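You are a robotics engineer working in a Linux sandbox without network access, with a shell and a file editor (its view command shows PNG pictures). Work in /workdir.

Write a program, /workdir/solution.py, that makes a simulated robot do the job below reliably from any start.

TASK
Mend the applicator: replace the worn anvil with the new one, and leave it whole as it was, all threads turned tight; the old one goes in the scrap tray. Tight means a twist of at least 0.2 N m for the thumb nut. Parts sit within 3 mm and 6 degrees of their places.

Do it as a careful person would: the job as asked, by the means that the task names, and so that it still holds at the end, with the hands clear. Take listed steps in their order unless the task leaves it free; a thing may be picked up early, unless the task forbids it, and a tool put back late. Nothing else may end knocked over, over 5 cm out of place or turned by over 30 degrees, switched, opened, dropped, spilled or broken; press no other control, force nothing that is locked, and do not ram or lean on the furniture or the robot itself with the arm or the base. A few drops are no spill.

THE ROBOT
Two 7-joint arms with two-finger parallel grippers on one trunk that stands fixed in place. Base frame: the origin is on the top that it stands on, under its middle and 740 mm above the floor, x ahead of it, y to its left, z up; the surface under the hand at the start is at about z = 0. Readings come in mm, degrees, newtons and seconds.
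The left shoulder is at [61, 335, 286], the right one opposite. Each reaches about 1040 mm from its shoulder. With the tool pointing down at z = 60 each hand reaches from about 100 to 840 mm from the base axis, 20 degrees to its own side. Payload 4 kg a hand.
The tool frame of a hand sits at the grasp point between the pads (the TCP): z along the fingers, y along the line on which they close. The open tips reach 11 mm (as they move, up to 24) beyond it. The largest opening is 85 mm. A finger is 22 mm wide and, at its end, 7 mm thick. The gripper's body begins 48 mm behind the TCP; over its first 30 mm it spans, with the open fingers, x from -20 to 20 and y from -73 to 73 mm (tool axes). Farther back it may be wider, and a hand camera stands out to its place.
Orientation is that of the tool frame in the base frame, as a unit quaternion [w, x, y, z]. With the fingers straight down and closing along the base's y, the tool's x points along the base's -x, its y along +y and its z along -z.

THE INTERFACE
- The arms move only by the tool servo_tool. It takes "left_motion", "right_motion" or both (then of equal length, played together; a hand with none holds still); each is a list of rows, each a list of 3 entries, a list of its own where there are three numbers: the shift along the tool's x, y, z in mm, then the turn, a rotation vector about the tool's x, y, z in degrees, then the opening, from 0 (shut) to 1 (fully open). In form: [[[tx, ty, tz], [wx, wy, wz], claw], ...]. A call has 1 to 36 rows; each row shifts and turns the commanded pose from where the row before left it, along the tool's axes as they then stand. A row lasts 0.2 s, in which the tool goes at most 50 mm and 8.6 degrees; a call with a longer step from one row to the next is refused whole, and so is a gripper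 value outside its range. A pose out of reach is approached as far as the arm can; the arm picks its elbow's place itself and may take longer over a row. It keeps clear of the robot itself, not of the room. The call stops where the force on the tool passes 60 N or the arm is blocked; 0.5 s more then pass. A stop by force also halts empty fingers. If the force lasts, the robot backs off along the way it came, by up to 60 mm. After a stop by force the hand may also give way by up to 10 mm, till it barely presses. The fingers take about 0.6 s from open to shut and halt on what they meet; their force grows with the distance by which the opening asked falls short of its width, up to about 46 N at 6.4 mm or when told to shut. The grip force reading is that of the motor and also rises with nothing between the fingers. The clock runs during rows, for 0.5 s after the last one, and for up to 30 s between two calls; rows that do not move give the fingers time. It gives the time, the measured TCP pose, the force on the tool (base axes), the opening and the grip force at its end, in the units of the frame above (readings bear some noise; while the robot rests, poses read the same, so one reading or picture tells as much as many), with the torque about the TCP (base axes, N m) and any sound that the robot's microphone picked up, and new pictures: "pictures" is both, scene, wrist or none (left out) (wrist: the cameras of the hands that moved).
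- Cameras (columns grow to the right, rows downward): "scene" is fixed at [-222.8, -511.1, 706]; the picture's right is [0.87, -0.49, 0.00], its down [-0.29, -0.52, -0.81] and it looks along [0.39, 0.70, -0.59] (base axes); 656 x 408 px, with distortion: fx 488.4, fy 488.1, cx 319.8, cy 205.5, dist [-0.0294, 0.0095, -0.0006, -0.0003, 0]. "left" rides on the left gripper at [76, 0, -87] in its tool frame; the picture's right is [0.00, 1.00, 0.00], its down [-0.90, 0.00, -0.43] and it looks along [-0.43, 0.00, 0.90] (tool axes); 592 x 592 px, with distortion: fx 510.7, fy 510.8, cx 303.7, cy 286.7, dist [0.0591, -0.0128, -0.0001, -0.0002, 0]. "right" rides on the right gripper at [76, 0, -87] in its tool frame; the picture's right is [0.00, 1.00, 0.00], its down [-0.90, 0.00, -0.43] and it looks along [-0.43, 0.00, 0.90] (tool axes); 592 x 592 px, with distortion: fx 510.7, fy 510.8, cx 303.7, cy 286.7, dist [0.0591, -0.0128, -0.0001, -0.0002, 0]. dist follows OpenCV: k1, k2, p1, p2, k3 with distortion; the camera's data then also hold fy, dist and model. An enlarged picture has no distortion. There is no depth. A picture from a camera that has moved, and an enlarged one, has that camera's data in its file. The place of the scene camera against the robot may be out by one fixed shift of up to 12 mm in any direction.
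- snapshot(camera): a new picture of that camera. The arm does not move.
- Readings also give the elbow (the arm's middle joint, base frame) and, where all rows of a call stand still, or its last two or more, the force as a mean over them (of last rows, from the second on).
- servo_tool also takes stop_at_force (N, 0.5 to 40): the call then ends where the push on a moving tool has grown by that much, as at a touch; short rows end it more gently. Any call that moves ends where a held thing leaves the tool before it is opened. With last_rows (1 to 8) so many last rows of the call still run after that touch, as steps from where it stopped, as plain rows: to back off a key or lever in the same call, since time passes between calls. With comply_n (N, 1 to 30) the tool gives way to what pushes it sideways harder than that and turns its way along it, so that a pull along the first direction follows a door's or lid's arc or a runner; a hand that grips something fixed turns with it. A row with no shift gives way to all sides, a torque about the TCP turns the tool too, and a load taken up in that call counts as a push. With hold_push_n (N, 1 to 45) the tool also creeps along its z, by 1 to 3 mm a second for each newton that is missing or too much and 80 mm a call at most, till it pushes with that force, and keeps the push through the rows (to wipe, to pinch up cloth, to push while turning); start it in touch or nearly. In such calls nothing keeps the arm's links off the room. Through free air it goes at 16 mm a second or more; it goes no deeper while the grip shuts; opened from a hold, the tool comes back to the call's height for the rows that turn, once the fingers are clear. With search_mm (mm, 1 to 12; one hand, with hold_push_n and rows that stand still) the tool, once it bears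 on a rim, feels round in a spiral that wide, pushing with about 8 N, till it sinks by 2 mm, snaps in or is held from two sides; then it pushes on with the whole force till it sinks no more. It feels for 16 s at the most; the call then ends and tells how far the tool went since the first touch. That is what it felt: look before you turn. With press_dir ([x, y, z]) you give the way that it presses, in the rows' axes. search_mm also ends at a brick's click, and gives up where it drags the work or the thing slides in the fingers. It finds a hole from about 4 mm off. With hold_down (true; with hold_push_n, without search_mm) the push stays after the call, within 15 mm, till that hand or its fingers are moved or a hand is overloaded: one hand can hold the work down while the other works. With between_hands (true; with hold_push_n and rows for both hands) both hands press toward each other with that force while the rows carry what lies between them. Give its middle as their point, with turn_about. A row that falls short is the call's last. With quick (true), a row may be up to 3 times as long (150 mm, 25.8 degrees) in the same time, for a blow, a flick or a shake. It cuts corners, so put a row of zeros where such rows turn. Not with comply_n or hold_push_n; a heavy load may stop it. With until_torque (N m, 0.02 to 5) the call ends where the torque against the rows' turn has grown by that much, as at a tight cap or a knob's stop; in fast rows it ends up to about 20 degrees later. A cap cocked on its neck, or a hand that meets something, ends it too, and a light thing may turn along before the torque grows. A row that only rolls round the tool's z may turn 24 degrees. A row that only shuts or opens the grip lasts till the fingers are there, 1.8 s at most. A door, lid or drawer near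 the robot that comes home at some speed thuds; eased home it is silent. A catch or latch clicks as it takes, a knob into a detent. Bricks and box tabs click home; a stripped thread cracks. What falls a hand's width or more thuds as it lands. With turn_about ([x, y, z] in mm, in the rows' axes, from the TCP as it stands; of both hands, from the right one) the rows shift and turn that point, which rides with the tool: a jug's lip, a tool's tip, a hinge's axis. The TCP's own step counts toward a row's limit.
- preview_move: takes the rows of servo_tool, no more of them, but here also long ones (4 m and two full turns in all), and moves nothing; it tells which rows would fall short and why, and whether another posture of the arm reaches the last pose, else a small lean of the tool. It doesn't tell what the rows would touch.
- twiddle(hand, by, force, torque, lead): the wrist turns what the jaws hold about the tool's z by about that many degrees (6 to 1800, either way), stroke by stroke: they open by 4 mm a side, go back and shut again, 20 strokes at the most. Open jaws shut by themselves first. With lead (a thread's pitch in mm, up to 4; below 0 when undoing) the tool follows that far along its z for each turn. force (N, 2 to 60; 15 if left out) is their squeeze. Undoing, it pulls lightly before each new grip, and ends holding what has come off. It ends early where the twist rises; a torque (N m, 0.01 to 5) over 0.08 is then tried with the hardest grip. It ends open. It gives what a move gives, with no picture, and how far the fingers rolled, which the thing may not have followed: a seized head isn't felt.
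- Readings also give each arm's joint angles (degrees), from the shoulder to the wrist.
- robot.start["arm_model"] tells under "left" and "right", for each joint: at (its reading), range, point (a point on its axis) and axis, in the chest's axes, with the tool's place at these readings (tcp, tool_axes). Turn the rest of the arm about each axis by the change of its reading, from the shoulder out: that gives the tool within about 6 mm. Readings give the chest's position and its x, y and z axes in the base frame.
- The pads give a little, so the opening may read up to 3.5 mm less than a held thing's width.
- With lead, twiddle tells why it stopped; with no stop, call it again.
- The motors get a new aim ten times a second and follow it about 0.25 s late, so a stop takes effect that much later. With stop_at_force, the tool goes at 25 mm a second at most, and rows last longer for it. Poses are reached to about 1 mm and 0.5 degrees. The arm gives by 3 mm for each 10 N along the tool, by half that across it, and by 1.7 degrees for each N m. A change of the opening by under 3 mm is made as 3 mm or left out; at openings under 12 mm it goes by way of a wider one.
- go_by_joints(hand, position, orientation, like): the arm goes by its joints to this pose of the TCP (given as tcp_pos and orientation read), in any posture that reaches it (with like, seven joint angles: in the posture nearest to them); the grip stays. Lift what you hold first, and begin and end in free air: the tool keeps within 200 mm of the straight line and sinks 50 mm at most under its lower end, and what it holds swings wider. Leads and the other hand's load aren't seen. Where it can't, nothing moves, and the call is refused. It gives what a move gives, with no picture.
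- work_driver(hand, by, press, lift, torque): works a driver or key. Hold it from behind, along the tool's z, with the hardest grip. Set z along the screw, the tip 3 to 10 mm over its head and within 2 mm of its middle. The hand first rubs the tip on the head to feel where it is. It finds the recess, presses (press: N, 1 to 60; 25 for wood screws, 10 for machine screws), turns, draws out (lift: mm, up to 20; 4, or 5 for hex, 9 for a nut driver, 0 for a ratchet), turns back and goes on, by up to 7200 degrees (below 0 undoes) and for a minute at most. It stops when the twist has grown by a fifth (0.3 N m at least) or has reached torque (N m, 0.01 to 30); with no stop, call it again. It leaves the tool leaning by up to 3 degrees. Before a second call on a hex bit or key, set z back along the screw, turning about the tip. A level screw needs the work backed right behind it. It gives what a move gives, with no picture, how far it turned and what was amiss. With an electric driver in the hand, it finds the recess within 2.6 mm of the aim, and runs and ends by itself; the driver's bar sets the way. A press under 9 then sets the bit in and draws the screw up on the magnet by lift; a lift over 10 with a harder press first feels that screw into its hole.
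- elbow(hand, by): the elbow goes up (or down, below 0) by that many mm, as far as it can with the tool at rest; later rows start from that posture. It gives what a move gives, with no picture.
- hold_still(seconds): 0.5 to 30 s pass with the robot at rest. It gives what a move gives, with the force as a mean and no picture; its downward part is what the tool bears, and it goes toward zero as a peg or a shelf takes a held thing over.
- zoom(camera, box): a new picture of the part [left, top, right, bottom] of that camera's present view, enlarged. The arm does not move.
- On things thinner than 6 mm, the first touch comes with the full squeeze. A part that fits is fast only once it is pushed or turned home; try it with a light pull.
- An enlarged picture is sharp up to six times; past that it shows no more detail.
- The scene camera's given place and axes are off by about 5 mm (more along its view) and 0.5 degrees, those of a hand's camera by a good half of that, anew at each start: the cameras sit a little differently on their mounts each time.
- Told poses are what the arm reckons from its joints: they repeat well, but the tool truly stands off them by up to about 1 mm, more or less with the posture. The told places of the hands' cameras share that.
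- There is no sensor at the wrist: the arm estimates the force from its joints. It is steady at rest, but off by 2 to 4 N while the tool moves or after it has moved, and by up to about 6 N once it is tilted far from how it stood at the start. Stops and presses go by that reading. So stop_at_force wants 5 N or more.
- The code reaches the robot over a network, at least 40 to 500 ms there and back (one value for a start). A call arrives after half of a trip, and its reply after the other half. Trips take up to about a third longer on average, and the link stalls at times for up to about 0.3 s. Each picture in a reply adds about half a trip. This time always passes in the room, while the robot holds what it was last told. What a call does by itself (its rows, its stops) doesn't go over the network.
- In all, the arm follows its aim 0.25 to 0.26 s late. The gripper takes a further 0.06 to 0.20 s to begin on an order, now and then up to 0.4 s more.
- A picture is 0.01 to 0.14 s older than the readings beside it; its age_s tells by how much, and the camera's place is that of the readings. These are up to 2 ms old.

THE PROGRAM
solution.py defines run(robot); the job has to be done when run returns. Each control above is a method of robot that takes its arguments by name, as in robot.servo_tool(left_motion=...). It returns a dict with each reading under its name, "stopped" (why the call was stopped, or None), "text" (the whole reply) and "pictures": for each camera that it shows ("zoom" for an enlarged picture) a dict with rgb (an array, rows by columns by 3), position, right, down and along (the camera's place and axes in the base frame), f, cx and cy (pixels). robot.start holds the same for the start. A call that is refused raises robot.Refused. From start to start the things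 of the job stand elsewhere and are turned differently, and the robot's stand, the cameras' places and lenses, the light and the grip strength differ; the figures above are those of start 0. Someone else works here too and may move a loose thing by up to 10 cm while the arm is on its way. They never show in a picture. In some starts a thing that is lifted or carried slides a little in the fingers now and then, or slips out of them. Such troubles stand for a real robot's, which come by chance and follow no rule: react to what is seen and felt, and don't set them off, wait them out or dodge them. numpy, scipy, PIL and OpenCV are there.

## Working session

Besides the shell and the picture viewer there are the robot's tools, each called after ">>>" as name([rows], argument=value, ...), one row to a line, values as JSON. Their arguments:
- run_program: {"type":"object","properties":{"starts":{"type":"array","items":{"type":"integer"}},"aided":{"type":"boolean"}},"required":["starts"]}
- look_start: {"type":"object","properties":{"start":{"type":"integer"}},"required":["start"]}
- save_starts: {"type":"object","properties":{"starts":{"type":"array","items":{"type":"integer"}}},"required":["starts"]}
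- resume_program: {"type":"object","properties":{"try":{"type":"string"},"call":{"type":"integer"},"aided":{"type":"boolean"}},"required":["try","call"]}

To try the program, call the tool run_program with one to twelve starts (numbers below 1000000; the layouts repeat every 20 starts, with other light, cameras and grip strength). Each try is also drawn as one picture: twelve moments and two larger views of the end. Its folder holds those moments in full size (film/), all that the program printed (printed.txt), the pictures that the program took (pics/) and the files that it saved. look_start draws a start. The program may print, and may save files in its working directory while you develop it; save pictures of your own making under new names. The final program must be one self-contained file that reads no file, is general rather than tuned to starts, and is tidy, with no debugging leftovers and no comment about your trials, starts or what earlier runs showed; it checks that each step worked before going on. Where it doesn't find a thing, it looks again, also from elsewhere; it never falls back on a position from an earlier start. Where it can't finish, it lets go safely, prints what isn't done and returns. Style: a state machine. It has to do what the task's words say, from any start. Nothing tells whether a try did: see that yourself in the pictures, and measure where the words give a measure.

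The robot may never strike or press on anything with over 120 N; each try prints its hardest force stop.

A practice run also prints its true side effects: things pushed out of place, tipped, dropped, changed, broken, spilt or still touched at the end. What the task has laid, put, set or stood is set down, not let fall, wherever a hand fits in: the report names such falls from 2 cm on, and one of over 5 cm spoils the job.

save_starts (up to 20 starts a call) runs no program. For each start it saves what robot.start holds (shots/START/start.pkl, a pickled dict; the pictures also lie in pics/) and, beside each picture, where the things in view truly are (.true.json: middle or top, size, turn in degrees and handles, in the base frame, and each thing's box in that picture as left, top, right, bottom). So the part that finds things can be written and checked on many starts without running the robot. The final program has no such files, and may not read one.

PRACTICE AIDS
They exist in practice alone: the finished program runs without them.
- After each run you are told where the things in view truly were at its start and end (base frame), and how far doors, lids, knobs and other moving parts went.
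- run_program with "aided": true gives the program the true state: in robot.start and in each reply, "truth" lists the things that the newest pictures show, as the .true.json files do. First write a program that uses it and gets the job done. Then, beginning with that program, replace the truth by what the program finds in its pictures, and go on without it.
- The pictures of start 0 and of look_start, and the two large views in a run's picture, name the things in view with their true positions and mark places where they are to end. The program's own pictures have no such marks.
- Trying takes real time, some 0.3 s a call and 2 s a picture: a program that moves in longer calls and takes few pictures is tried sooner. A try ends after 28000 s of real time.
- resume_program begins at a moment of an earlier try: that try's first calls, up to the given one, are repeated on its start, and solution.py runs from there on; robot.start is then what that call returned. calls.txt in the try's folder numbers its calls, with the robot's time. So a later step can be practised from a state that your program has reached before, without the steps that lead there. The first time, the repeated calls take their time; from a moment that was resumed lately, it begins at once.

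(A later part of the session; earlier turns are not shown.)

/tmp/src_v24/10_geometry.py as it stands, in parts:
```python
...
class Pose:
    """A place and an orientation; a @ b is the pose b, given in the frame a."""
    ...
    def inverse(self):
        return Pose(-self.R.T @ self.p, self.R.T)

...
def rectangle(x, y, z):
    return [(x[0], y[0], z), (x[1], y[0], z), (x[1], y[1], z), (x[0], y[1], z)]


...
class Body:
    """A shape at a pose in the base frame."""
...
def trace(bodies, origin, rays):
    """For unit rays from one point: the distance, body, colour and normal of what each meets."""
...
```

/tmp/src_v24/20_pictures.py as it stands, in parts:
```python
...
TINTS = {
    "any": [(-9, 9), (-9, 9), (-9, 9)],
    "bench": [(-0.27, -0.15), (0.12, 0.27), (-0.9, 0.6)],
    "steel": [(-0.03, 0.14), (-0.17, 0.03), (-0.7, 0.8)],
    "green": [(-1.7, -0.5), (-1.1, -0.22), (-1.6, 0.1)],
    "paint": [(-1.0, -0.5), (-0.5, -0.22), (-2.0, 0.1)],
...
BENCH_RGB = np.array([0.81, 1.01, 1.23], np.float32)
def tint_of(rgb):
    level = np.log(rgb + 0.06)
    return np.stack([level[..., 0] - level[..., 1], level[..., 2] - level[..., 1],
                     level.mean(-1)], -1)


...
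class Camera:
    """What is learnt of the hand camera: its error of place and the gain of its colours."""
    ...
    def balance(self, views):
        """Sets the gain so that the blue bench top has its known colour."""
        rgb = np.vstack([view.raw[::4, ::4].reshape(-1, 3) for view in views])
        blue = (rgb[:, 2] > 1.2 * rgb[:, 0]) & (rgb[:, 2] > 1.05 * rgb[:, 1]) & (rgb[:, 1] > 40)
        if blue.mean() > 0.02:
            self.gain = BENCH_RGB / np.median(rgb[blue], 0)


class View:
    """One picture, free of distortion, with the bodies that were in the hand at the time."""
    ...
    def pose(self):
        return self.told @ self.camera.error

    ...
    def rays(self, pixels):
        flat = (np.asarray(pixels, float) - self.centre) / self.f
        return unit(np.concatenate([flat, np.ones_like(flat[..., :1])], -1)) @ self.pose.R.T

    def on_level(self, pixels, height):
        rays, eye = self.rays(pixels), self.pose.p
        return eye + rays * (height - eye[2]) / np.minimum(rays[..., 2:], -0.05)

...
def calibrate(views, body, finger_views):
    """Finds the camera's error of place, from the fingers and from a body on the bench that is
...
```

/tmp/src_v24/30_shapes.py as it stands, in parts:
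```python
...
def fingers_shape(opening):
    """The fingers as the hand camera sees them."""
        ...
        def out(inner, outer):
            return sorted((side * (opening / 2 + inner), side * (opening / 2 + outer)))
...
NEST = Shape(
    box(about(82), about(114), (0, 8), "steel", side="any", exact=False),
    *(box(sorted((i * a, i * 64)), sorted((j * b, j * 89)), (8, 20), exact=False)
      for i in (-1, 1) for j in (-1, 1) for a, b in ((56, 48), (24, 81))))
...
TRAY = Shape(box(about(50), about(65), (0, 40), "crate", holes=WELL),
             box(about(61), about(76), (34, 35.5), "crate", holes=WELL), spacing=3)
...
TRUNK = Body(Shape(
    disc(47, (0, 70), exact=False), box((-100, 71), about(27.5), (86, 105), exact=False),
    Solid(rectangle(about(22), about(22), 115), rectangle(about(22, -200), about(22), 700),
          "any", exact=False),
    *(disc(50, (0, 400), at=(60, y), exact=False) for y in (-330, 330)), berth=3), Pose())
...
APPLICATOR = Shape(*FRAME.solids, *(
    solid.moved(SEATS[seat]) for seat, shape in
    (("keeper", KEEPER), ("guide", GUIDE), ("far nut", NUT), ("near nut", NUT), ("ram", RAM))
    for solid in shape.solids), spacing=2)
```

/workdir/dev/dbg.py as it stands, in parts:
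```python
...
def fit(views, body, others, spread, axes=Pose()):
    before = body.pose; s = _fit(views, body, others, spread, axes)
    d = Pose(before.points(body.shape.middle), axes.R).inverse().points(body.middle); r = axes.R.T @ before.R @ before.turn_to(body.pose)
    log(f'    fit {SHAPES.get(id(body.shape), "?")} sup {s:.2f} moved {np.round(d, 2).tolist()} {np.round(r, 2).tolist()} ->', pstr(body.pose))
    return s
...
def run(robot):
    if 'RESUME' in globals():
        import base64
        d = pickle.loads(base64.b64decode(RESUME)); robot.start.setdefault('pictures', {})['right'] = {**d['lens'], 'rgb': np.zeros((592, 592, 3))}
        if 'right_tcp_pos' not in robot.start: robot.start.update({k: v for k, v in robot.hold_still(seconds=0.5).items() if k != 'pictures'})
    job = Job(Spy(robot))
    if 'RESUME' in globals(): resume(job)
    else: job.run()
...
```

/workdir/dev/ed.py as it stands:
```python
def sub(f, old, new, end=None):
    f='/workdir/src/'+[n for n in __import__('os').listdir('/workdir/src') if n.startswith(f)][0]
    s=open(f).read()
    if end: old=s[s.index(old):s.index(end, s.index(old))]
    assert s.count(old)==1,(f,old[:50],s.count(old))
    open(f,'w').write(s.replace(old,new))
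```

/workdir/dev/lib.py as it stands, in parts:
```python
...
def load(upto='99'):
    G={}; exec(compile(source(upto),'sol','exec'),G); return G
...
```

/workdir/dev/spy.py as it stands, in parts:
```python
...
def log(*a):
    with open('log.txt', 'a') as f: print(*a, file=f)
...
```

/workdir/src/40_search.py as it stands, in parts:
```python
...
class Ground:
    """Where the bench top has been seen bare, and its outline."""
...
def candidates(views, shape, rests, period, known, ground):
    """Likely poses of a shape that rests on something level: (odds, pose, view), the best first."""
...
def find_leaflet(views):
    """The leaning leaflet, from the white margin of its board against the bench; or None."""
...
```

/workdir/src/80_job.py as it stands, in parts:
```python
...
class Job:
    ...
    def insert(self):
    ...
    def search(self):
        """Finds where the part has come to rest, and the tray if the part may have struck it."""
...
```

```bash
cd /workdir; export OMP_NUM_THREADS=1; cat > dev/k3.py <<'EOF'
import sys,json; sys.path.insert(0,'/workdir/dev')
from lib import *
G=load(); globals().update({k:v for k,v in G.items() if not k.startswith('__')})
def zoom(run,n):
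    f=f'/workdir/runs/{run}/pics/{n:03d}_zoom'; return {**json.load(open(f+'.json')),'rgb':cv2.imread(f+'.png')[...,::-1]}
def zooms(run): return [int(f.split('/')[-1][:3]) for f in sorted(glob.glob(f'/workdir/runs/{run}/pics/[0-9][0-9][0-9]_zoom.png'))]
if __name__=='__main__':
  names=list(TINTS)
  for run in ('025_start124','029_start204'):
    cam=Camera(); V=[View(zoom(run,n),cam) for n in (7,12,15,20,27,32,38)]; cam.balance(V[:4]); print(run,'bench',BENCH_RGB/cam.gain)
    P=Pose((190,200,0)); B=[Body(APPLICATOR,P),Body(NEST,P),Body(TRAY,Pose((170,-120,0)))]
    acc={}
    for k,v in enumerate(V):
        g=np.stack(np.meshgrid(*(np.arange(0,n,2) for n in v.size)),-1); d,w,c,nr=trace(B,v.pose.p,v.rays(g.reshape(-1,2)))
        on=v.on_level(g,0).reshape(-1,3); key=np.where(w<0,-1-((on[:,0]>200)&(on[:,0]<330)&(on[:,1]<60)&(on[:,1]>-40)),c*10+(nr[:,2]>.75)+100*100*w).reshape(g.shape[:2])
        for u in np.unique(key):
            m=cv2.erode(np.uint8(key==u),np.ones((5,5)))>0
            if u!=-1 and m.sum()>20: acc.setdefault(u,[]).append(v.raw[::2,::2][m])
    for u,a in sorted(acc.items()):
        a=np.vstack(a); m=np.median(a,0); nm='bench' if u<0 else f'{u//10000} {names[u%10000//10]} {"top" if u%10 else "side"}'
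        print(f'  {nm:16s} n {len(a):6d} rgb {m.round(1)}  log r/g {np.log(m[0]/m[1]):.2f} b/g {np.log(m[2]/m[1]):.2f}  tint {tint_of(m*cam.gain)} clipped {(a>=250).mean(0)}')
    v=View(zoom(run,23),cam)
    for nm,(x,y) in dict(fingertip=(118,250),finger2=(470,250),body=(60,500),body2=(530,500)).items():
        m=np.median(v.raw[y-15:y+15,x-6:x+6].reshape(-1,3),0); print(f'  {nm:16s} rgb {m.round(1)}  log r/g {np.log(m[0]/m[1]):.2f} b/g {np.log(m[2]/m[1]):.2f} tint {tint_of(m*cam.gain)}')
    m=np.median(V[0].raw[330:400,200:420].reshape(-1,3),0); print('  white',m,tint_of(m*cam.gain))
EOF
python dev/k3.py
```

```text
025_start124 bench [ 89.22 104.04 125.97]
  bench            n  21385 rgb [ 94.2 109.3 131.5]  log r/g -0.15 b/g 0.19  tint [-0.2   0.18  0.11] clipped [0. 0. 0.]
  0 any side       n   2163 rgb [35.2 36.2 27.4]  log r/g -0.03 b/g -0.28  tint [-0.08 -0.23 -0.99] clipped [0. 0. 0.]
  0 any top        n   1197 rgb [92.4 66.7 26. ]  log r/g 0.33 b/g -0.94  tint [ 0.24 -0.81 -0.54] clipped [0. 0. 0.]
  0 steel top      n   9194 rgb [70.4 65.4 65.3]  log r/g 0.07 b/g -0.00  tint [ 0.01  0.   -0.36] clipped [0. 0. 0.]
  0 paint side     n   4331 rgb [21.5 55.8 36.4]  log r/g -0.95 b/g -0.43  tint [-0.86 -0.37 -0.92] clipped [0. 0. 0.]
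  0 paint top      n  25845 rgb [31.5 65.4 43. ]  log r/g -0.73 b/g -0.42  tint [-0.7  -0.37 -0.72] clipped [0. 0. 0.]
  0 brass side     n    164 rgb [40.8 32.4 12.8]  log r/g 0.23 b/g -0.93  tint [ 0.14 -0.71 -1.17] clipped [0. 0. 0.]
  0 brass top      n  10678 rgb [80.3 57.4 21.6]  log r/g 0.34 b/g -0.98  tint [ 0.25 -0.82 -0.68] clipped [0. 0. 0.]
  0 dark side      n   1250 rgb [11.9 11.9  9.9]  log r/g 0.00 b/g -0.18  tint [-0.04 -0.11 -1.79] clipped [0. 0. 0.]
  0 dark top       n   4886 rgb [20.  17.9 18.7]  log r/g 0.11 b/g 0.04  tint [ 0.03  0.03 -1.43] clipped [0. 0. 0.]
  1 any top        n   5004 rgb [68.  64.1 64. ]  log r/g 0.06 b/g -0.00  tint [-0.01  0.   -0.38] clipped [0. 0. 0.]
  1 steel top      n  52227 rgb [69.5 64.6 64. ]  log r/g 0.07 b/g -0.01  tint [ 0.01 -0.   -0.37] clipped [0. 0. 0.]
  2 crate side     n    538 rgb [78.1  7.1  9.1]  log r/g 2.40 b/g 0.24  tint [ 1.79  0.14 -1.41] clipped [0. 0. 0.]
  2 crate top      n   6877 rgb [149.1  25.4  27.9]  log r/g 1.77 b/g 0.09  tint [ 1.53  0.08 -0.65] clipped [0. 0. 0.]
  fingertip        rgb [102.4  93.6  93.5]  log r/g 0.09 b/g -0.00 tint [ 0.02  0.01 -0.02]
  finger2          rgb [99.5 91.6 92.4]  log r/g 0.08 b/g 0.01 tint [ 0.02  0.01 -0.04]
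  body             rgb [25.5 23.5 23.9]  log r/g 0.08 b/g 0.02 tint [ 0.01  0.02 -1.24]
  body2            rgb [24.2 22.5 23.4]  log r/g 0.07 b/g 0.04 tint [ 0.    0.03 -1.27]
  white [188.85 168.58 157.94] [ 0.04 -0.06  0.52]
029_start204 bench [ 22.55 111.23 253.66]
  bench            n  21281 rgb [ 23.  115.7 254.6]  log r/g -1.62 b/g 0.79  tint [-0.23  0.15  0.08] clipped [0.   0.   0.85]
  0 any side       n   2108 rgb [ 7.5 46.5 77.2]  log r/g -1.82 b/g 0.51  tint [-0.38 -0.1  -0.89] clipped [0. 0. 0.]
  0 any top        n   1195 rgb [32.  92.1 82.8]  log r/g -1.06 b/g -0.11  tint [ 0.3  -0.66 -0.23] clipped [0. 0. 0.]
  0 steel top      n   9088 rgb [ 21.9  87.  166.1]  log r/g -1.38 b/g 0.65  tint [-0.    0.02 -0.16] clipped [0. 0. 0.]
  0 paint side     n   4363 rgb [ 2.9 67.4 93.8]  log r/g -3.16 b/g 0.33  tint [-1.42 -0.27 -0.96] clipped [0. 0. 0.]
  0 paint top      n  25759 rgb [  4.5  72.4 104.3]  log r/g -2.77 b/g 0.37  tint [-1.17 -0.24 -0.8 ] clipped [0. 0. 0.]
  0 brass side     n    161 rgb [35.2 98.2 88.5]  log r/g -1.03 b/g -0.10  tint [ 0.33 -0.67 -0.16] clipped [0. 0. 0.]
  0 brass top      n  10552 rgb [26.5 78.  69.3]  log r/g -1.08 b/g -0.12  tint [ 0.27 -0.66 -0.39] clipped [0. 0. 0.]
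  0 dark side      n   1213 rgb [ 1.3 18.2 41.8]  log r/g -2.61 b/g 0.83  tint [-0.73  0.15 -1.68] clipped [0. 0. 0.]
  0 dark top       n   4861 rgb [ 2.9 27.1 62. ]  log r/g -2.23 b/g 0.83  tint [-0.62  0.16 -1.33] clipped [0. 0. 0.]
  1 any top        n   4916 rgb [ 19.5  80.4 154. ]  log r/g -1.42 b/g 0.65  tint [-0.04  0.02 -0.24] clipped [0. 0. 0.]
  1 steel top      n  52292 rgb [ 16.2  73.7 148.9]  log r/g -1.51 b/g 0.70  tint [-0.13  0.07 -0.33] clipped [0. 0. 0.]
  2 crate side     n    503 rgb [24.2 12.2 38.9]  log r/g 0.69 b/g 1.16  tint [ 1.7   0.38 -1.08] clipped [0. 0. 0.]
  2 crate top      n   6758 rgb [43.7 31.3 75.1]  log r/g 0.33 b/g 0.87  tint [ 1.55  0.21 -0.48] clipped [0. 0. 0.]
  fingertip        rgb [ 32.9 117.  224.4]  log r/g -1.27 b/g 0.65 tint [0.1  0.02 0.16]
  finger2          rgb [ 30.8 111.3 214.5]  log r/g -1.28 b/g 0.66 tint [0.09 0.03 0.11]
  body             rgb [ 3.8 31.9 70.3]  log r/g -2.13 b/g 0.79 tint [-0.58  0.14 -1.2 ]
  body2            rgb [ 3.7 30.9 69.7]  log r/g -2.11 b/g 0.81 tint [-0.56  0.16 -1.21]
  white [ 57.89 180.73 254.12] [ 0.23 -0.27  0.52]
```

```bash
cd /workdir/dev; export OMP_NUM_THREADS=1; PYTHONPATH=. python - <<'EOF'
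from ed import sub
sub('20', 'class Camera:\n', '''def light_of(level):
    """The light that a pixel's level stands for, by the sRGB curve."""
    return np.where(level < 10.3, level / 3294.6, ((level + 14.025) / 269.025) ** 2.4)


def level_of(light):
    return np.where(light < 0.00313, light * 3294.6, 269.025 * light ** (1 / 2.4) - 14.025)


class Camera:
    """What is learnt of the hand camera: its error of place, its colour cast and its gain.
    The cast shows on the dark grey fingers, which fill the lower corners of a whole picture."""

    def __init__(self, rgb):
        self.error, self.gain = Pose(), np.full(3, 1 / 90, np.float32)
        grey = light_of(rgb[-110:-10, np.r_[2:22, -22:-2]].mean((0, 1)).clip(0.5))
        self.levels = np.float32(level_of(light_of(np.arange(256.0))[:, None] * grey[1] / grey))

    def develop(self, rgb):
        """Takes the cast out. A red or blue that is clipped is made up from the other two, for in
        all that is bright here (bench, steel and paper) green lies midway between them."""
        level = self.levels[rgb, np.arange(3)]
        green = level[..., 1:2]
        made_up = green * np.minimum(green / (level[..., ::-1] + 1), 1.3)
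        return np.where(rgb > 248, np.maximum(level, made_up), level)

''', end='    def balance(self, views):')
sub('20', 'cv2.GaussianBlur(picture["rgb"].astype(np.float32), (0, 0), 0.8)', 'cv2.GaussianBlur(camera.develop(picture["rgb"]), (0, 0), 0.8)')
sub('50', '        self.camera, self.lens = Camera(), robot.start["pictures"]["right"]\n', '        self.lens = robot.start["pictures"]["right"]\n        self.camera = Camera(self.lens["rgb"])\n')
EOF
cd ..; python - <<'EOF'
import pickle
d=pickle.load(open('/workdir/shots/0/start.pkl','rb')); a=d['pictures']['right']['rgb']; print(type(a),a.dtype,a.shape)
import glob
f=sorted(glob.glob('/workdir/runs/028_start164/v*.pkl'))[0]; print(pickle.load(open(f,'rb'))['pic'].keys())
EOF
grep -n "rgb" dev/spy.py; cat > dev/k4.py <<'EOF'
# bench colour after the cast is taken out by the fingers, for all clean runs; montage of the corners
import sys,json,re; sys.path.insert(0,'/workdir/dev')
from k3 import *
seen={}
for f in sorted(glob.glob('/workdir/runs/*/pics/000_right.png')):
    run=f.split('/')[-3]
    if len(zooms(run))>7 and int(run[:3])>=14: seen[int(run.split('start')[1])]=run
rows=[];corner=[]
for s,run in sorted(seen.items()):
    rgb=cv2.imread(f'/workdir/runs/{run}/pics/000_right.png')[...,::-1]; cam=Camera(rgb); flat=Camera(np.full((592,592,3),30,np.uint8)); out=[s]
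    for c in (flat,cam):
        V=[View(zoom(run,n),c) for n in zooms(run)[:4]]; c.balance(V); m=BENCH_RGB/c.gain; out+=[np.log(m[0]/m[1]),np.log(m[2]/m[1])]
    patch=rgb[-110:-10,np.r_[2:22,-22:-2]]; rows.append(out+[m[1],patch[...,1].mean(),patch[...,1].std()]); corner.append(patch[::2,::2])
rows=np.array(rows); print(len(rows)); ok=rows[:,0]!=204
print('mean',rows[ok].mean(0)[1:],'\nstd',np.round(rows[ok].std(0)[1:],3).tolist()); d=np.hypot(*(rows[:,3:5]-np.median(rows[:,3:5],0)).T); print(rows[np.argsort(-d)][:6]); print(rows[~ok]); print(rows[np.argsort(-rows[:,7]/rows[:,6])][:4])
EOF
python dev/k4.py
```

```text
<class 'numpy.ndarray'> uint8 (592, 592, 3)
dict_keys(['position', 'right', 'down', 'along', 'f', 'cx', 'cy', 'age_s'])
18:                s.truth = r.get('truth', []); p = dict(r['pictures'].get('zoom') or r['pictures'][kw['camera']]); rgb = p.pop('rgb')
20:                pickle.dump({'pic': p, 'jpg': cv2.imencode('.jpg', rgb[..., ::-1], [cv2.IMWRITE_JPEG_QUALITY, 97])[1], 'truth': s.truth, 'width': s.width}, open(f'v{s.n:04d}.pkl', 'wb'))
109
mean [-0.23  0.2  -0.26  0.2  90.73 20.61 13.93] 
std [0.034, 0.042, 0.016, 0.019, 12.58, 5.001, 5.112]
[[204.    -1.6    0.82  -0.39   0.26 117.4   36.95  27.48]
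 [ 81.    -0.23   0.16  -0.21   0.15 118.75  31.53  21.75]
 [164.    -0.23   0.22  -0.3    0.24  78.65  25.95  18.72]
 [ 63.    -0.27   0.23  -0.29   0.24  77.7   21.47  15.67]
 [ 66.    -0.19   0.13  -0.22   0.16  93.48  19.97  14.84]
 [ 43.    -0.26   0.22  -0.27   0.24  71.58  21.33  20.09]]
[[204.    -1.6    0.82  -0.39   0.26 117.4   36.95  27.48]]
[[ 43.    -0.26   0.22  -0.27   0.24  71.58  21.33  20.09]
 [206.    -0.25   0.23  -0.25   0.21  76.05  16.39  15.  ]
 [ 69.    -0.22   0.16  -0.28   0.21  75.92  22.52  20.51]
 [ 71.    -0.17   0.1   -0.24   0.17  73.26  14.19  12.81]]
```

```bash
cd /workdir; python - <<'EOF'
import glob,cv2,numpy as np,re
seen={int(re.search(r'start(\d+)',f)[1]):f for f in glob.glob('/workdir/runs/*/pics/000_right.png')}
A=np.array([cv2.imread(f)[292:,:,1] for s,f in seen.items() if s!=204])
mx=A.max(0); mn=np.median(A,0).astype(np.uint8)
out=np.vstack([cv2.cvtColor(np.uint8(255*(i/255)**.6),cv2.COLOR_GRAY2BGR) for i in (mx,mn)])
for o in (0,300):
    for x in (2,570): cv2.rectangle(out,(x,190+o),(x+20,290+o),(0,0,255),1)
cv2.imwrite('/workdir/pics/m.png',out)
EOF
```

```text
(no output)
```

View /workdir/pics/m.png

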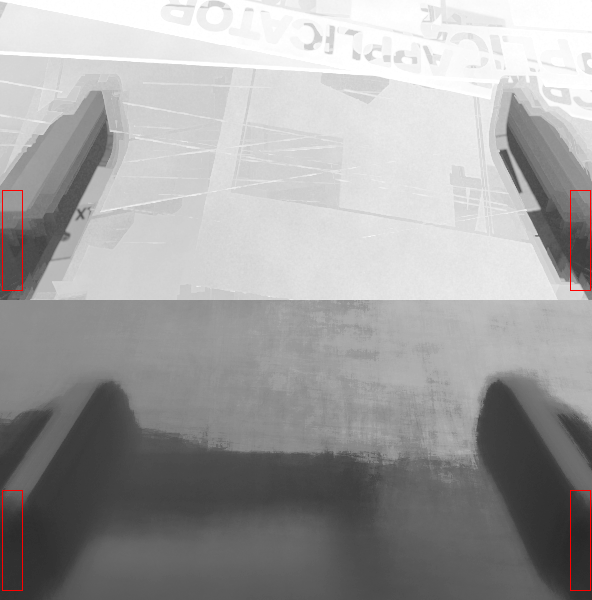

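```bash
cd /workdir/dev; export OMP_NUM_THREADS=1; PYTHONPATH=. python - <<'EOF'
from ed import sub
sub('20', "grey = light_of(rgb[-110:-10, np.r_[2:22, -22:-2]].mean((0, 1)).clip(0.5))", "grey = light_of(rgb[-120:-20, np.r_[2:22, -22:-2]] + 0.1).mean((0, 1))")
sub('20', "The cast shows on the dark grey fingers,", "The cast shows on the grey fingers,")
EOF
cd ..; python dev/k4.py; sed -i 's/cam=Camera(); V=\[View(zoom(run,n),cam) for n in (7,12/cam=Camera(cv2.imread(f"\/workdir\/runs\/{run}\/pics\/000_right.png")[...,::-1]); V=[View(zoom(run,n),cam) for n in (7,12/' dev/k3.py; python dev/k3.py | cut -c1-125
```

```text
109
mean [-0.23  0.2  -0.26  0.2  90.73 20.61 13.93] 
std [0.034, 0.042, 0.018, 0.019, 12.581, 5.001, 5.112]
[[ 81.    -0.23   0.16  -0.21   0.16 118.75  31.53  21.75]
 [ 63.    -0.27   0.23  -0.31   0.24  77.68  21.47  15.67]
 [164.    -0.23   0.22  -0.3    0.24  78.65  25.95  18.72]
 [ 46.    -0.34   0.29  -0.32   0.2   92.51  15.74  12.51]
 [174.    -0.24   0.22  -0.23   0.16  96.22  23.39  15.13]
 [131.    -0.21   0.16  -0.24   0.16  78.98  27.72  23.06]]
[[204.    -1.6    0.82  -0.27   0.25 115.56  36.95  27.48]]
[[ 43.    -0.26   0.22  -0.28   0.24  71.57  21.33  20.09]
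 [206.    -0.25   0.23  -0.26   0.21  76.05  16.39  15.  ]
 [ 69.    -0.22   0.16  -0.3    0.23  75.9   22.52  20.51]
 [ 71.    -0.17   0.1   -0.25   0.18  73.25  14.19  12.81]]
025_start124 bench [ 80.69 104.02 124.07]
  bench            n  21385 rgb [ 85.3 109.3 129.6]  log r/g -0.25 b/g 0.17  tint [-0.2   0.18  0.11] clipped [0. 0. 0.]
  0 any side       n   2163 rgb [31.2 36.2 26.8]  log r/g -0.15 b/g -0.30  tint [-0.1  -0.23 -1.  ] clipped [0. 0. 0.]
  0 any top        n   1197 rgb [83.6 66.7 25.4]  log r/g 0.23 b/g -0.96  tint [ 0.24 -0.82 -0.54] clipped [0. 0. 0.]
  0 steel top      n   9194 rgb [63.4 65.4 64.2]  log r/g -0.03 b/g -0.02  tint [ 0.    0.   -0.36] clipped [0. 0. 0.]
  0 paint side     n   4331 rgb [18.5 55.8 35.8]  log r/g -1.10 b/g -0.44  tint [-0.89 -0.37 -0.93] clipped [0. 0. 0.]
  0 paint top      n  25845 rgb [27.7 65.4 42.2]  log r/g -0.86 b/g -0.44  tint [-0.72 -0.37 -0.73] clipped [0. 0. 0.]
  0 brass side     n    164 rgb [36.3 32.4 12.4]  log r/g 0.11 b/g -0.96  tint [ 0.13 -0.72 -1.18] clipped [0. 0. 0.]
  0 brass top      n  10678 rgb [72.5 57.4 21.1]  log r/g 0.23 b/g -1.00  tint [ 0.24 -0.83 -0.68] clipped [0. 0. 0.]
  0 dark side      n   1250 rgb [ 9.9 11.9  9.6]  log r/g -0.18 b/g -0.21  tint [-0.1  -0.12 -1.81] clipped [0. 0. 0.]
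  0 dark top       n   4886 rgb [17.2 17.9 18.3]  log r/g -0.04 b/g 0.02  tint [-0.01  0.03 -1.44] clipped [0. 0. 0.]
  1 any top        n   5004 rgb [61.3 64.1 63. ]  log r/g -0.04 b/g -0.02  tint [-0.01  0.   -0.39] clipped [0. 0. 0.]
  1 steel top      n  52227 rgb [62.6 64.6 63. ]  log r/g -0.03 b/g -0.03  tint [ 0.   -0.   -0.38] clipped [0. 0. 0.]
  2 crate side     n    538 rgb [70.5  7.1  8.8]  log r/g 2.29 b/g 0.21  tint [ 1.78  0.13 -1.41] clipped [0. 0. 0.]
  2 crate top      n   6877 rgb [135.6  25.4  27.3]  log r/g 1.67 b/g 0.07  tint [ 1.53  0.08 -0.65] clipped [0. 0. 0.]
  fingertip        rgb [92.8 93.6 92.1]  log r/g -0.01 b/g -0.02 tint [ 0.02  0.   -0.02]
  finger2          rgb [90.1 91.6 90.9]  log r/g -0.02 b/g -0.01 tint [ 0.02  0.01 -0.04]
  body             rgb [22.2 23.5 23.4]  log r/g -0.05 b/g -0.00 tint [-0.02  0.01 -1.25]
  body2            rgb [21.  22.5 22.9]  log r/g -0.07 b/g 0.02 tint [-0.03  0.03 -1.28]
  white [172.2  168.58 155.64] [ 0.05 -0.06  0.53]
029_start204 bench [ 87.82 115.56 148.02]
  bench            n  21281 rgb [ 88.6 115.7 147.9]  log r/g -0.27 b/g 0.25  tint [-0.2   0.19  0.06] clipped [0. 0. 0.]
  0 any side       n   2108 rgb [44.8 46.5 35. ]  log r/g -0.04 b/g -0.28  tint [ 0.01 -0.29 -0.85] clipped [0. 0. 0.]
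  0 any top        n   1195 rgb [113.7  92.1  38. ]  log r/g 0.21 b/g -0.89  tint [ 0.25 -0.83 -0.34] clipped [0. 0. 0.]
  0 steel top      n   9088 rgb [85.6 87.  82.7]  log r/g -0.02 b/g -0.05  tint [ 0.03 -0.09 -0.22] clipped [0. 0. 0.]
  0 paint side     n   4363 rgb [25.1 67.4 43.9]  log r/g -0.99 b/g -0.43  tint [-0.8  -0.42 -0.84] clipped [0. 0. 0.]
  0 paint top      n  25759 rgb [33.6 72.4 49.5]  log r/g -0.77 b/g -0.38  tint [-0.63 -0.38 -0.7 ] clipped [0. 0. 0.]
  0 brass side     n    161 rgb [122.4  98.2  41. ]  log r/g 0.22 b/g -0.87  tint [ 0.26 -0.83 -0.28] clipped [0. 0. 0.]
  0 brass top      n  10552 rgb [98.3 78.  30.7]  log r/g 0.23 b/g -0.93  tint [ 0.26 -0.86 -0.5 ] clipped [0. 0. 0.]
  0 dark side      n   1213 rgb [13.7 18.2 16. ]  log r/g -0.29 b/g -0.13  tint [-0.16 -0.13 -1.61] clipped [0. 0. 0.]
  0 dark top       n   4861 rgb [25.5 27.1 26.8]  log r/g -0.06 b/g -0.01  tint [-0.01 -0.05 -1.23] clipped [0. 0. 0.]
  1 any top        n   4916 rgb [79.  80.4 76.2]  log r/g -0.02 b/g -0.05  tint [ 0.03 -0.1  -0.29] clipped [0. 0. 0.]
  1 steel top      n  52292 rgb [69.9 73.7 73.5]  log r/g -0.05 b/g -0.00  tint [ 0.   -0.05 -0.37] clipped [0. 0. 0.]
  2 crate side     n    503 rgb [92.  12.2 14.4]  log r/g 2.02 b/g 0.17  tint [ 1.7   0.08 -1.2 ] clipped [0. 0. 0.]
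  2 crate top      n   6758 rgb [146.   31.3  33.8]  log r/g 1.54 b/g 0.08  tint [ 1.44  0.02 -0.61] clipped [0. 0. 0.]
  fingertip        rgb [116.2 117.  114. ]  log r/g -0.01 b/g -0.03 tint [ 0.04 -0.07  0.07]
  finger2          rgb [110.3 111.3 108.7]  log r/g -0.01 b/g -0.02 tint [ 0.04 -0.07  0.02]
  body             rgb [30.3 31.9 31.3]  log r/g -0.05 b/g -0.02 tint [ 0.   -0.06 -1.1 ]
  body2            rgb [30.  30.9 31. ]  log r/g -0.03 b/g 0.00 tint [ 0.02 -0.04 -1.11]
  white [185.39 180.73 174.28] [ 0.08 -0.08  0.49]
```

```bash
cd /workdir/dev; export OMP_NUM_THREADS=1; PYTHONPATH=. python - <<'EOF'
from ed import sub
sub('20', "made_up = green * np.minimum(green / (level[..., ::-1] + 1), 1.3)", "made_up = green * np.minimum(0.95 * green / (level[..., ::-1] + 1), 1.3)")
sub('20', "green lies midway between them", "green lies about midway between them")
EOF
sed -i "s/'rgb': np.zeros((592, 592, 3))/'rgb': np.zeros((592, 592, 3), np.uint8)/g" dbg.py
cd ..; awk 'length>100{print FILENAME": "FNR}' src/*.py; cat > dev/k5.py <<'EOF'
# survey and calibration offline on a clean run's first pictures, with and without the cast correction, and with made casts
import sys,json,re; sys.path.insert(0,'/workdir/dev')
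from k3 import *
def cast(rgb,g): return np.uint8(np.clip(np.round(level_of(light_of(rgb.astype(float))*g)),0,255))
def survey(run,g,fix):
    Z=zooms(run)[:9]; first=cast(cv2.imread(f'/workdir/runs/{run}/pics/000_right.png')[...,::-1],g)
    cam=Camera(first if fix else np.full((592,592,3),30,np.uint8))
    if not fix: cam.develop=lambda rgb: rgb.astype(np.float32)
    j=json.load(open(f'/workdir/runs/{run}/pics/000_right.json'))
    mount=Pose((76,0,-87),np.c_[[0,1,0],[-.9026,0,-.4305],[-.4305,0,.9026]])
    V=[]
    for k,n in enumerate(Z):
        p=zoom(run,n); v=View({**p,'rgb':cast(p['rgb'],g)},cam); v.near_bodies=[Body(fingers_shape(26 if k in(4,8) else 85),v.told@mount.inverse())]; V.append(v)
    cam.balance(V[:4]); ground=Ground(V[:4]); leaflet=find_leaflet(V[:4]); fx=[TRUNK]+[leaflet]*bool(leaflet)
    found=candidates(V[:4],APPLICATOR,[Pose()],360,fx,ground)
    if not found: return 'no applicator'
    odds,pose,view=found[0]; a=Body(APPLICATOR,pose); fit([view],a,fx,(4,4,2,.05,.05,4)); s=calibrate(V[5:8],a,[V[4],V[8]])
    return f'leaflet {leaflet and leaflet.pose.p[:2].round()} bare {ground.bare.sum()} odds {odds:.2f} support {s:.2f} at {a.pose.p.round(1)} err {cam.error.p.round(1)}'
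if __name__=='__main__':
    for run,g in [('029_start204',(1,1,1)),('025_start124',(1,1,1)),('025_start124',(.09,1,4.5)),('025_start124',(6,1.5,.2)),('025_start124',(.1,2,12)),('025_start124',(2,.6,2)),('029_start200',(1,1,1)),('029_start206',(1,1,1)),('026_start139',(1,1,1))]:
        for fix in (0,1): print(run,g,'new' if fix else 'old',survey(run,np.array(g),fix),flush=True)
EOF
python dev/k5.py
```

```text
029_start204 (1, 1, 1) old leaflet [306. 198.] bare 35118 odds 1.16 support 0.21 at [190.6 199.8  -1.1] err [-0.2 -0.4  1.8]
029_start204 (1, 1, 1) new leaflet [352. 306.] bare 36880 odds 1.89 support 0.53 at [190.6 199.8  -0.8] err [-0.2 -0.5  1.5]
025_start124 (1, 1, 1) old leaflet [357. 307.] bare 37819 odds 1.99 support 0.61 at [190.4 199.4  -1.2] err [-0.6  0.3 -0. ]
025_start124 (1, 1, 1) new leaflet [356. 307.] bare 37870 odds 1.99 support 0.61 at [190.4 199.4  -1.1] err [-0.6  0.3 -0. ]
025_start124 (0.09, 1, 4.5) old leaflet [352. 304.] bare 36937 odds 0.89 support 0.15 at [190.4 199.4  -1.3] err [-0.6  0.5  0.1]
025_start124 (0.09, 1, 4.5) new leaflet [356. 307.] bare 37920 odds 1.98 support 0.61 at [190.4 199.4  -1.1] err [-0.6  0.3 -0. ]
025_start124 (6, 1.5, 0.2) old no applicator
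025_start124 (6, 1.5, 0.2) new leaflet [357. 307.] bare 37875 odds 1.98 support 0.60 at [190.4 199.4  -1.1] err [-0.6  0.3 -0.1]
025_start124 (0.1, 2, 12) old leaflet [350. 304.] bare 36682 odds 0.09 support 0.03 at [187.6 199.5  -1.2] err [-0.6 -1.4  0.4]
025_start124 (0.1, 2, 12) new leaflet [357. 307.] bare 38176 odds 1.97 support 0.60 at [190.4 199.4  -1.2] err [-0.6  0.3 -0. ]
025_start124 (2, 0.6, 2) old leaflet [355. 306.] bare 37594 odds 1.67 support 0.41 at [190.4 199.4  -1.4] err [-0.5  0.5  0.2]
025_start124 (2, 0.6, 2) new leaflet [356. 307.] bare 37837 odds 1.99 support 0.61 at [190.4 199.4  -1.1] err [-0.6  0.3 -0. ]
029_start200 (1, 1, 1) old leaflet [393.  71.] bare 39635 odds 1.98 support 0.66 at [190.1 199.5  -1.2] err [-1.2 -0.4  1.8]
029_start200 (1, 1, 1) new leaflet [393.  71.] bare 39636 odds 1.98 support 0.66 at [190.1 199.5  -1.2] err [-1.2 -0.4  1.8]
029_start206 (1, 1, 1) old leaflet [353. 219.] bare 42154 odds 1.91 support 0.64 at [141.5 149.8  -0.5] err [ 2.  -0.3  2.6]
029_start206 (1, 1, 1) new leaflet [354. 219.] bare 42148 odds 1.91 support 0.63 at [141.5 149.8  -0.5] err [ 2.  -0.3  2.6]
026_start139 (1, 1, 1) old leaflet [289.  92.] bare 33004 odds 1.95 support 0.64 at [190.2 200.2  -1.6] err [-1.5  1.7  0. ]
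026_start139 (1, 1, 1) new leaflet [289.  92.] bare 33013 odds 1.95 support 0.64 at [190.2 200.2  -1.6] err [-1.5  1.7  0. ]
```

>>> save_starts(starts=[300,301,302,303,304,305,306,307,308,309,310,311,312,313,314,315,316,317,318,319])

```text
shots/300: start.pkl, pics/000_scene.true.json, pics/000_right.true.json, pics/000_left.true.json
shots/301: start.pkl, pics/000_scene.true.json, pics/000_right.true.json, pics/000_left.true.json
shots/302: start.pkl, pics/000_scene.true.json, pics/000_right.true.json, pics/000_left.true.json
shots/303: start.pkl, pics/000_scene.true.json, pics/000_right.true.json, pics/000_left.true.json
shots/304: start.pkl, pics/000_scene.true.json, pics/000_right.true.json, pics/000_left.true.json
shots/305: start.pkl, pics/000_scene.true.json, pics/000_right.true.json, pics/000_left.true.json
shots/306: start.pkl, pics/000_scene.true.json, pics/000_right.true.json, pics/000_left.true.json
shots/307: start.pkl, pics/000_scene.true.json, pics/000_right.true.json, pics/000_left.true.json
shots/308: start.pkl, pics/000_scene.true.json, pics/000_right.true.json, pics/000_left.true.json
shots/309: start.pkl, pics/000_scene.true.json, pics/000_right.true.json, pics/000_left.true.json
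shots/310: start.pkl, pics/000_scene.true.json, pics/000_right.true.json, pics/000_left.true.json
shots/311: start.pkl, pics/000_scene.true.json, pics/000_right.true.json, pics/000_left.true.json
shots/312: start.pkl, pics/000_scene.true.json, pics/000_right.true.json, pics/000_left.true.json
shots/313: start.pkl, pics/000_scene.true.json, pics/000_right.true.json, pics/000_left.true.json
shots/314: start.pkl, pics/000_scene.true.json, pics/000_right.true.json, pics/000_left.true.json
shots/315: start.pkl, pics/000_scene.true.json, pics/000_right.true.json, pics/000_left.true.json
shots/316: start.pkl, pics/000_scene.true.json, pics/000_right.true.json, pics/000_left.true.json
shots/317: start.pkl, pics/000_scene.true.json, pics/000_right.true.json, pics/000_left.true.json
shots/318: start.pkl, pics/000_scene.true.json, pics/000_right.true.json, pics/000_left.true.json
shots/319: start.pkl, pics/000_scene.true.json, pics/000_right.true.json, pics/000_left.true.json
```

>>> save_starts(starts=[320,321,322,323,324,325,326,327,328,329,330,331,332,333,334,335,336,337,338,339])

```text
shots/320: start.pkl, pics/000_scene.true.json, pics/000_right.true.json, pics/000_left.true.json
shots/321: start.pkl, pics/000_scene.true.json, pics/000_right.true.json, pics/000_left.true.json
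shots/322: start.pkl, pics/000_scene.true.json, pics/000_right.true.json, pics/000_left.true.json
shots/323: start.pkl, pics/000_scene.true.json, pics/000_right.true.json, pics/000_left.true.json
shots/324: start.pkl, pics/000_scene.true.json, pics/000_right.true.json, pics/000_left.true.json
shots/325: start.pkl, pics/000_scene.true.json, pics/000_right.true.json, pics/000_left.true.json
shots/326: start.pkl, pics/000_scene.true.json, pics/000_right.true.json, pics/000_left.true.json
shots/327: start.pkl, pics/000_scene.true.json, pics/000_right.true.json, pics/000_left.true.json
shots/328: start.pkl, pics/000_scene.true.json, pics/000_right.true.json, pics/000_left.true.json
shots/329: start.pkl, pics/000_scene.true.json, pics/000_right.true.json, pics/000_left.true.json
shots/330: start.pkl, pics/000_scene.true.json, pics/000_right.true.json, pics/000_left.true.json
shots/331: start.pkl, pics/000_scene.true.json, pics/000_right.true.json, pics/000_left.true.json
shots/332: start.pkl, pics/000_scene.true.json, pics/000_right.true.json, pics/000_left.true.json
shots/333: start.pkl, pics/000_scene.true.json, pics/000_right.true.json, pics/000_left.true.json
shots/334: start.pkl, pics/000_scene.true.json, pics/000_right.true.json, pics/000_left.true.json
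shots/335: start.pkl, pics/000_scene.true.json, pics/000_right.true.json, pics/000_left.true.json
shots/336: start.pkl, pics/000_scene.true.json, pics/000_right.true.json, pics/000_left.true.json
shots/337: start.pkl, pics/000_scene.true.json, pics/000_right.true.json, pics/000_left.true.json
shots/338: start.pkl, pics/000_scene.true.json, pics/000_right.true.json, pics/000_left.true.json
shots/339: start.pkl, pics/000_scene.true.json, pics/000_right.true.json, pics/000_left.true.json
```

>>> save_starts(starts=[340,341,342,343,344,345,346,347,348,349,350,351,352,353,354,355,356,357,358,359])

```text
shots/340: start.pkl, pics/000_scene.true.json, pics/000_right.true.json, pics/000_left.true.json
shots/341: start.pkl, pics/000_scene.true.json, pics/000_right.true.json, pics/000_left.true.json
shots/342: start.pkl, pics/000_scene.true.json, pics/000_right.true.json, pics/000_left.true.json
shots/343: start.pkl, pics/000_scene.true.json, pics/000_right.true.json, pics/000_left.true.json
shots/344: start.pkl, pics/000_scene.true.json, pics/000_right.true.json, pics/000_left.true.json
shots/345: start.pkl, pics/000_scene.true.json, pics/000_right.true.json, pics/000_left.true.json
shots/346: start.pkl, pics/000_scene.true.json, pics/000_right.true.json, pics/000_left.true.json
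shots/347: start.pkl, pics/000_scene.true.json, pics/000_right.true.json, pics/000_left.true.json
shots/348: start.pkl, pics/000_scene.true.json, pics/000_right.true.json, pics/000_left.true.json
shots/349: start.pkl, pics/000_scene.true.json, pics/000_right.true.json, pics/000_left.true.json
shots/350: start.pkl, pics/000_scene.true.json, pics/000_right.true.json, pics/000_left.true.json
shots/351: start.pkl, pics/000_scene.true.json, pics/000_right.true.json, pics/000_left.true.json
shots/352: start.pkl, pics/000_scene.true.json, pics/000_right.true.json, pics/000_left.true.json
shots/353: start.pkl, pics/000_scene.true.json, pics/000_right.true.json, pics/000_left.true.json
shots/354: start.pkl, pics/000_scene.true.json, pics/000_right.true.json, pics/000_left.true.json
shots/355: start.pkl, pics/000_scene.true.json, pics/000_right.true.json, pics/000_left.true.json
shots/356: start.pkl, pics/000_scene.true.json, pics/000_right.true.json, pics/000_left.true.json
shots/357: start.pkl, pics/000_scene.true.json, pics/000_right.true.json, pics/000_left.true.json
shots/358: start.pkl, pics/000_scene.true.json, pics/000_right.true.json, pics/000_left.true.json
shots/359: start.pkl, pics/000_scene.true.json, pics/000_right.true.json, pics/000_left.true.json
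```

>>> save_starts(starts=[360,361,362,363,364,365,366,367,368,369,370,371,372,373,374,375,376,377,378,379])

```text
shots/360: start.pkl, pics/000_scene.true.json, pics/000_right.true.json, pics/000_left.true.json
shots/361: start.pkl, pics/000_scene.true.json, pics/000_right.true.json, pics/000_left.true.json
shots/362: start.pkl, pics/000_scene.true.json, pics/000_right.true.json, pics/000_left.true.json
shots/363: start.pkl, pics/000_scene.true.json, pics/000_right.true.json, pics/000_left.true.json
shots/364: start.pkl, pics/000_scene.true.json, pics/000_right.true.json, pics/000_left.true.json
shots/365: start.pkl, pics/000_scene.true.json, pics/000_right.true.json, pics/000_left.true.json
shots/366: start.pkl, pics/000_scene.true.json, pics/000_right.true.json, pics/000_left.true.json
shots/367: start.pkl, pics/000_scene.true.json, pics/000_right.true.json, pics/000_left.true.json
shots/368: start.pkl, pics/000_scene.true.json, pics/000_right.true.json, pics/000_left.true.json
shots/369: start.pkl, pics/000_scene.true.json, pics/000_right.true.json, pics/000_left.true.json
shots/370: start.pkl, pics/000_scene.true.json, pics/000_right.true.json, pics/000_left.true.json
shots/371: start.pkl, pics/000_scene.true.json, pics/000_right.true.json, pics/000_left.true.json
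shots/372: start.pkl, pics/000_scene.true.json, pics/000_right.true.json, pics/000_left.true.json
shots/373: start.pkl, pics/000_scene.true.json, pics/000_right.true.json, pics/000_left.true.json
shots/374: start.pkl, pics/000_scene.true.json, pics/000_right.true.json, pics/000_left.true.json
shots/375: start.pkl, pics/000_scene.true.json, pics/000_right.true.json, pics/000_left.true.json
shots/376: start.pkl, pics/000_scene.true.json, pics/000_right.true.json, pics/000_left.true.json
shots/377: start.pkl, pics/000_scene.true.json, pics/000_right.true.json, pics/000_left.true.json
shots/378: start.pkl, pics/000_scene.true.json, pics/000_right.true.json, pics/000_left.true.json
shots/379: start.pkl, pics/000_scene.true.json, pics/000_right.true.json, pics/000_left.true.json
```

>>> save_starts(starts=[380,381,382,383,384,385,386,387,388,389,390,391,392,393,394,395,396,397,398,399])

```text
shots/380: start.pkl, pics/000_scene.true.json, pics/000_right.true.json, pics/000_left.true.json
shots/381: start.pkl, pics/000_scene.true.json, pics/000_right.true.json, pics/000_left.true.json
shots/382: start.pkl, pics/000_scene.true.json, pics/000_right.true.json, pics/000_left.true.json
shots/383: start.pkl, pics/000_scene.true.json, pics/000_right.true.json, pics/000_left.true.json
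shots/384: start.pkl, pics/000_scene.true.json, pics/000_right.true.json, pics/000_left.true.json
shots/385: start.pkl, pics/000_scene.true.json, pics/000_right.true.json, pics/000_left.true.json
shots/386: start.pkl, pics/000_scene.true.json, pics/000_right.true.json, pics/000_left.true.json
shots/387: start.pkl, pics/000_scene.true.json, pics/000_right.true.json, pics/000_left.true.json
shots/388: start.pkl, pics/000_scene.true.json, pics/000_right.true.json, pics/000_left.true.json
shots/389: start.pkl, pics/000_scene.true.json, pics/000_right.true.json, pics/000_left.true.json
shots/390: start.pkl, pics/000_scene.true.json, pics/000_right.true.json, pics/000_left.true.json
shots/391: start.pkl, pics/000_scene.true.json, pics/000_right.true.json, pics/000_left.true.json
shots/392: start.pkl, pics/000_scene.true.json, pics/000_right.true.json, pics/000_left.true.json
shots/393: start.pkl, pics/000_scene.true.json, pics/000_right.true.json, pics/000_left.true.json
shots/394: start.pkl, pics/000_scene.true.json, pics/000_right.true.json, pics/000_left.true.json
shots/395: start.pkl, pics/000_scene.true.json, pics/000_right.true.json, pics/000_left.true.json
shots/396: start.pkl, pics/000_scene.true.json, pics/000_right.true.json, pics/000_left.true.json
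shots/397: start.pkl, pics/000_scene.true.json, pics/000_right.true.json, pics/000_left.true.json
shots/398: start.pkl, pics/000_scene.true.json, pics/000_right.true.json, pics/000_left.true.json
shots/399: start.pkl, pics/000_scene.true.json, pics/000_right.true.json, pics/000_left.true.json
```

>>> save_starts(starts=[400,401,402,403,404,405,406,407,408,409,410,411,412,413,414,415,416,417,418,419])

```text
shots/400: start.pkl, pics/000_scene.true.json, pics/000_right.true.json, pics/000_left.true.json
shots/401: start.pkl, pics/000_scene.true.json, pics/000_right.true.json, pics/000_left.true.json
shots/402: start.pkl, pics/000_scene.true.json, pics/000_right.true.json, pics/000_left.true.json
shots/403: start.pkl, pics/000_scene.true.json, pics/000_right.true.json, pics/000_left.true.json
shots/404: start.pkl, pics/000_scene.true.json, pics/000_right.true.json, pics/000_left.true.json
shots/405: start.pkl, pics/000_scene.true.json, pics/000_right.true.json, pics/000_left.true.json
shots/406: start.pkl, pics/000_scene.true.json, pics/000_right.true.json, pics/000_left.true.json
shots/407: start.pkl, pics/000_scene.true.json, pics/000_right.true.json, pics/000_left.true.json
shots/408: start.pkl, pics/000_scene.true.json, pics/000_right.true.json, pics/000_left.true.json
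shots/409: start.pkl, pics/000_scene.true.json, pics/000_right.true.json, pics/000_left.true.json
shots/410: start.pkl, pics/000_scene.true.json, pics/000_right.true.json, pics/000_left.true.json
shots/411: start.pkl, pics/000_scene.true.json, pics/000_right.true.json, pics/000_left.true.json
shots/412: start.pkl, pics/000_scene.true.json, pics/000_right.true.json, pics/000_left.true.json
shots/413: start.pkl, pics/000_scene.true.json, pics/000_right.true.json, pics/000_left.true.json
shots/414: start.pkl, pics/000_scene.true.json, pics/000_right.true.json, pics/000_left.true.json
shots/415: start.pkl, pics/000_scene.true.json, pics/000_right.true.json, pics/000_left.true.json
shots/416: start.pkl, pics/000_scene.true.json, pics/000_right.true.json, pics/000_left.true.json
shots/417: start.pkl, pics/000_scene.true.json, pics/000_right.true.json, pics/000_left.true.json
shots/418: start.pkl, pics/000_scene.true.json, pics/000_right.true.json, pics/000_left.true.json
shots/419: start.pkl, pics/000_scene.true.json, pics/000_right.true.json, pics/000_left.true.json
```

>>> save_starts(starts=[420,421,422,423,424,425,426,427,428,429,430,431,432,433,434,435,436,437,438,439])

```text
shots/420: start.pkl, pics/000_scene.true.json, pics/000_right.true.json, pics/000_left.true.json
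shots/421: start.pkl, pics/000_scene.true.json, pics/000_right.true.json, pics/000_left.true.json
shots/422: start.pkl, pics/000_scene.true.json, pics/000_right.true.json, pics/000_left.true.json
shots/423: start.pkl, pics/000_scene.true.json, pics/000_right.true.json, pics/000_left.true.json
shots/424: start.pkl, pics/000_scene.true.json, pics/000_right.true.json, pics/000_left.true.json
shots/425: start.pkl, pics/000_scene.true.json, pics/000_right.true.json, pics/000_left.true.json
shots/426: start.pkl, pics/000_scene.true.json, pics/000_right.true.json, pics/000_left.true.json
shots/427: start.pkl, pics/000_scene.true.json, pics/000_right.true.json, pics/000_left.true.json
shots/428: start.pkl, pics/000_scene.true.json, pics/000_right.true.json, pics/000_left.true.json
shots/429: start.pkl, pics/000_scene.true.json, pics/000_right.true.json, pics/000_left.true.json
shots/430: start.pkl, pics/000_scene.true.json, pics/000_right.true.json, pics/000_left.true.json
shots/431: start.pkl, pics/000_scene.true.json, pics/000_right.true.json, pics/000_left.true.json
shots/432: start.pkl, pics/000_scene.true.json, pics/000_right.true.json, pics/000_left.true.json
shots/433: start.pkl, pics/000_scene.true.json, pics/000_right.true.json, pics/000_left.true.json
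shots/434: start.pkl, pics/000_scene.true.json, pics/000_right.true.json, pics/000_left.true.json
shots/435: start.pkl, pics/000_scene.true.json, pics/000_right.true.json, pics/000_left.true.json
shots/436: start.pkl, pics/000_scene.true.json, pics/000_right.true.json, pics/000_left.true.json
shots/437: start.pkl, pics/000_scene.true.json, pics/000_right.true.json, pics/000_left.true.json
shots/438: start.pkl, pics/000_scene.true.json, pics/000_right.true.json, pics/000_left.true.json
shots/439: start.pkl, pics/000_scene.true.json, pics/000_right.true.json, pics/000_left.true.json
```

>>> save_starts(starts=[440,441,442,443,444,445,446,447,448,449,450,451,452,453,454,455,456,457,458,459])

```text
shots/440: start.pkl, pics/000_scene.true.json, pics/000_right.true.json, pics/000_left.true.json
shots/441: start.pkl, pics/000_scene.true.json, pics/000_right.true.json, pics/000_left.true.json
shots/442: start.pkl, pics/000_scene.true.json, pics/000_right.true.json, pics/000_left.true.json
shots/443: start.pkl, pics/000_scene.true.json, pics/000_right.true.json, pics/000_left.true.json
shots/444: start.pkl, pics/000_scene.true.json, pics/000_right.true.json, pics/000_left.true.json
shots/445: start.pkl, pics/000_scene.true.json, pics/000_right.true.json, pics/000_left.true.json
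shots/446: start.pkl, pics/000_scene.true.json, pics/000_right.true.json, pics/000_left.true.json
shots/447: start.pkl, pics/000_scene.true.json, pics/000_right.true.json, pics/000_left.true.json
shots/448: start.pkl, pics/000_scene.true.json, pics/000_right.true.json, pics/000_left.true.json
shots/449: start.pkl, pics/000_scene.true.json, pics/000_right.true.json, pics/000_left.true.json
shots/450: start.pkl, pics/000_scene.true.json, pics/000_right.true.json, pics/000_left.true.json
shots/451: start.pkl, pics/000_scene.true.json, pics/000_right.true.json, pics/000_left.true.json
shots/452: start.pkl, pics/000_scene.true.json, pics/000_right.true.json, pics/000_left.true.json
shots/453: start.pkl, pics/000_scene.true.json, pics/000_right.true.json, pics/000_left.true.json
shots/454: start.pkl, pics/000_scene.true.json, pics/000_right.true.json, pics/000_left.true.json
shots/455: start.pkl, pics/000_scene.true.json, pics/000_right.true.json, pics/000_left.true.json
shots/456: start.pkl, pics/000_scene.true.json, pics/000_right.true.json, pics/000_left.true.json
shots/457: start.pkl, pics/000_scene.true.json, pics/000_right.true.json, pics/000_left.true.json
shots/458: start.pkl, pics/000_scene.true.json, pics/000_right.true.json, pics/000_left.true.json
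shots/459: start.pkl, pics/000_scene.true.json, pics/000_right.true.json, pics/000_left.true.json
```

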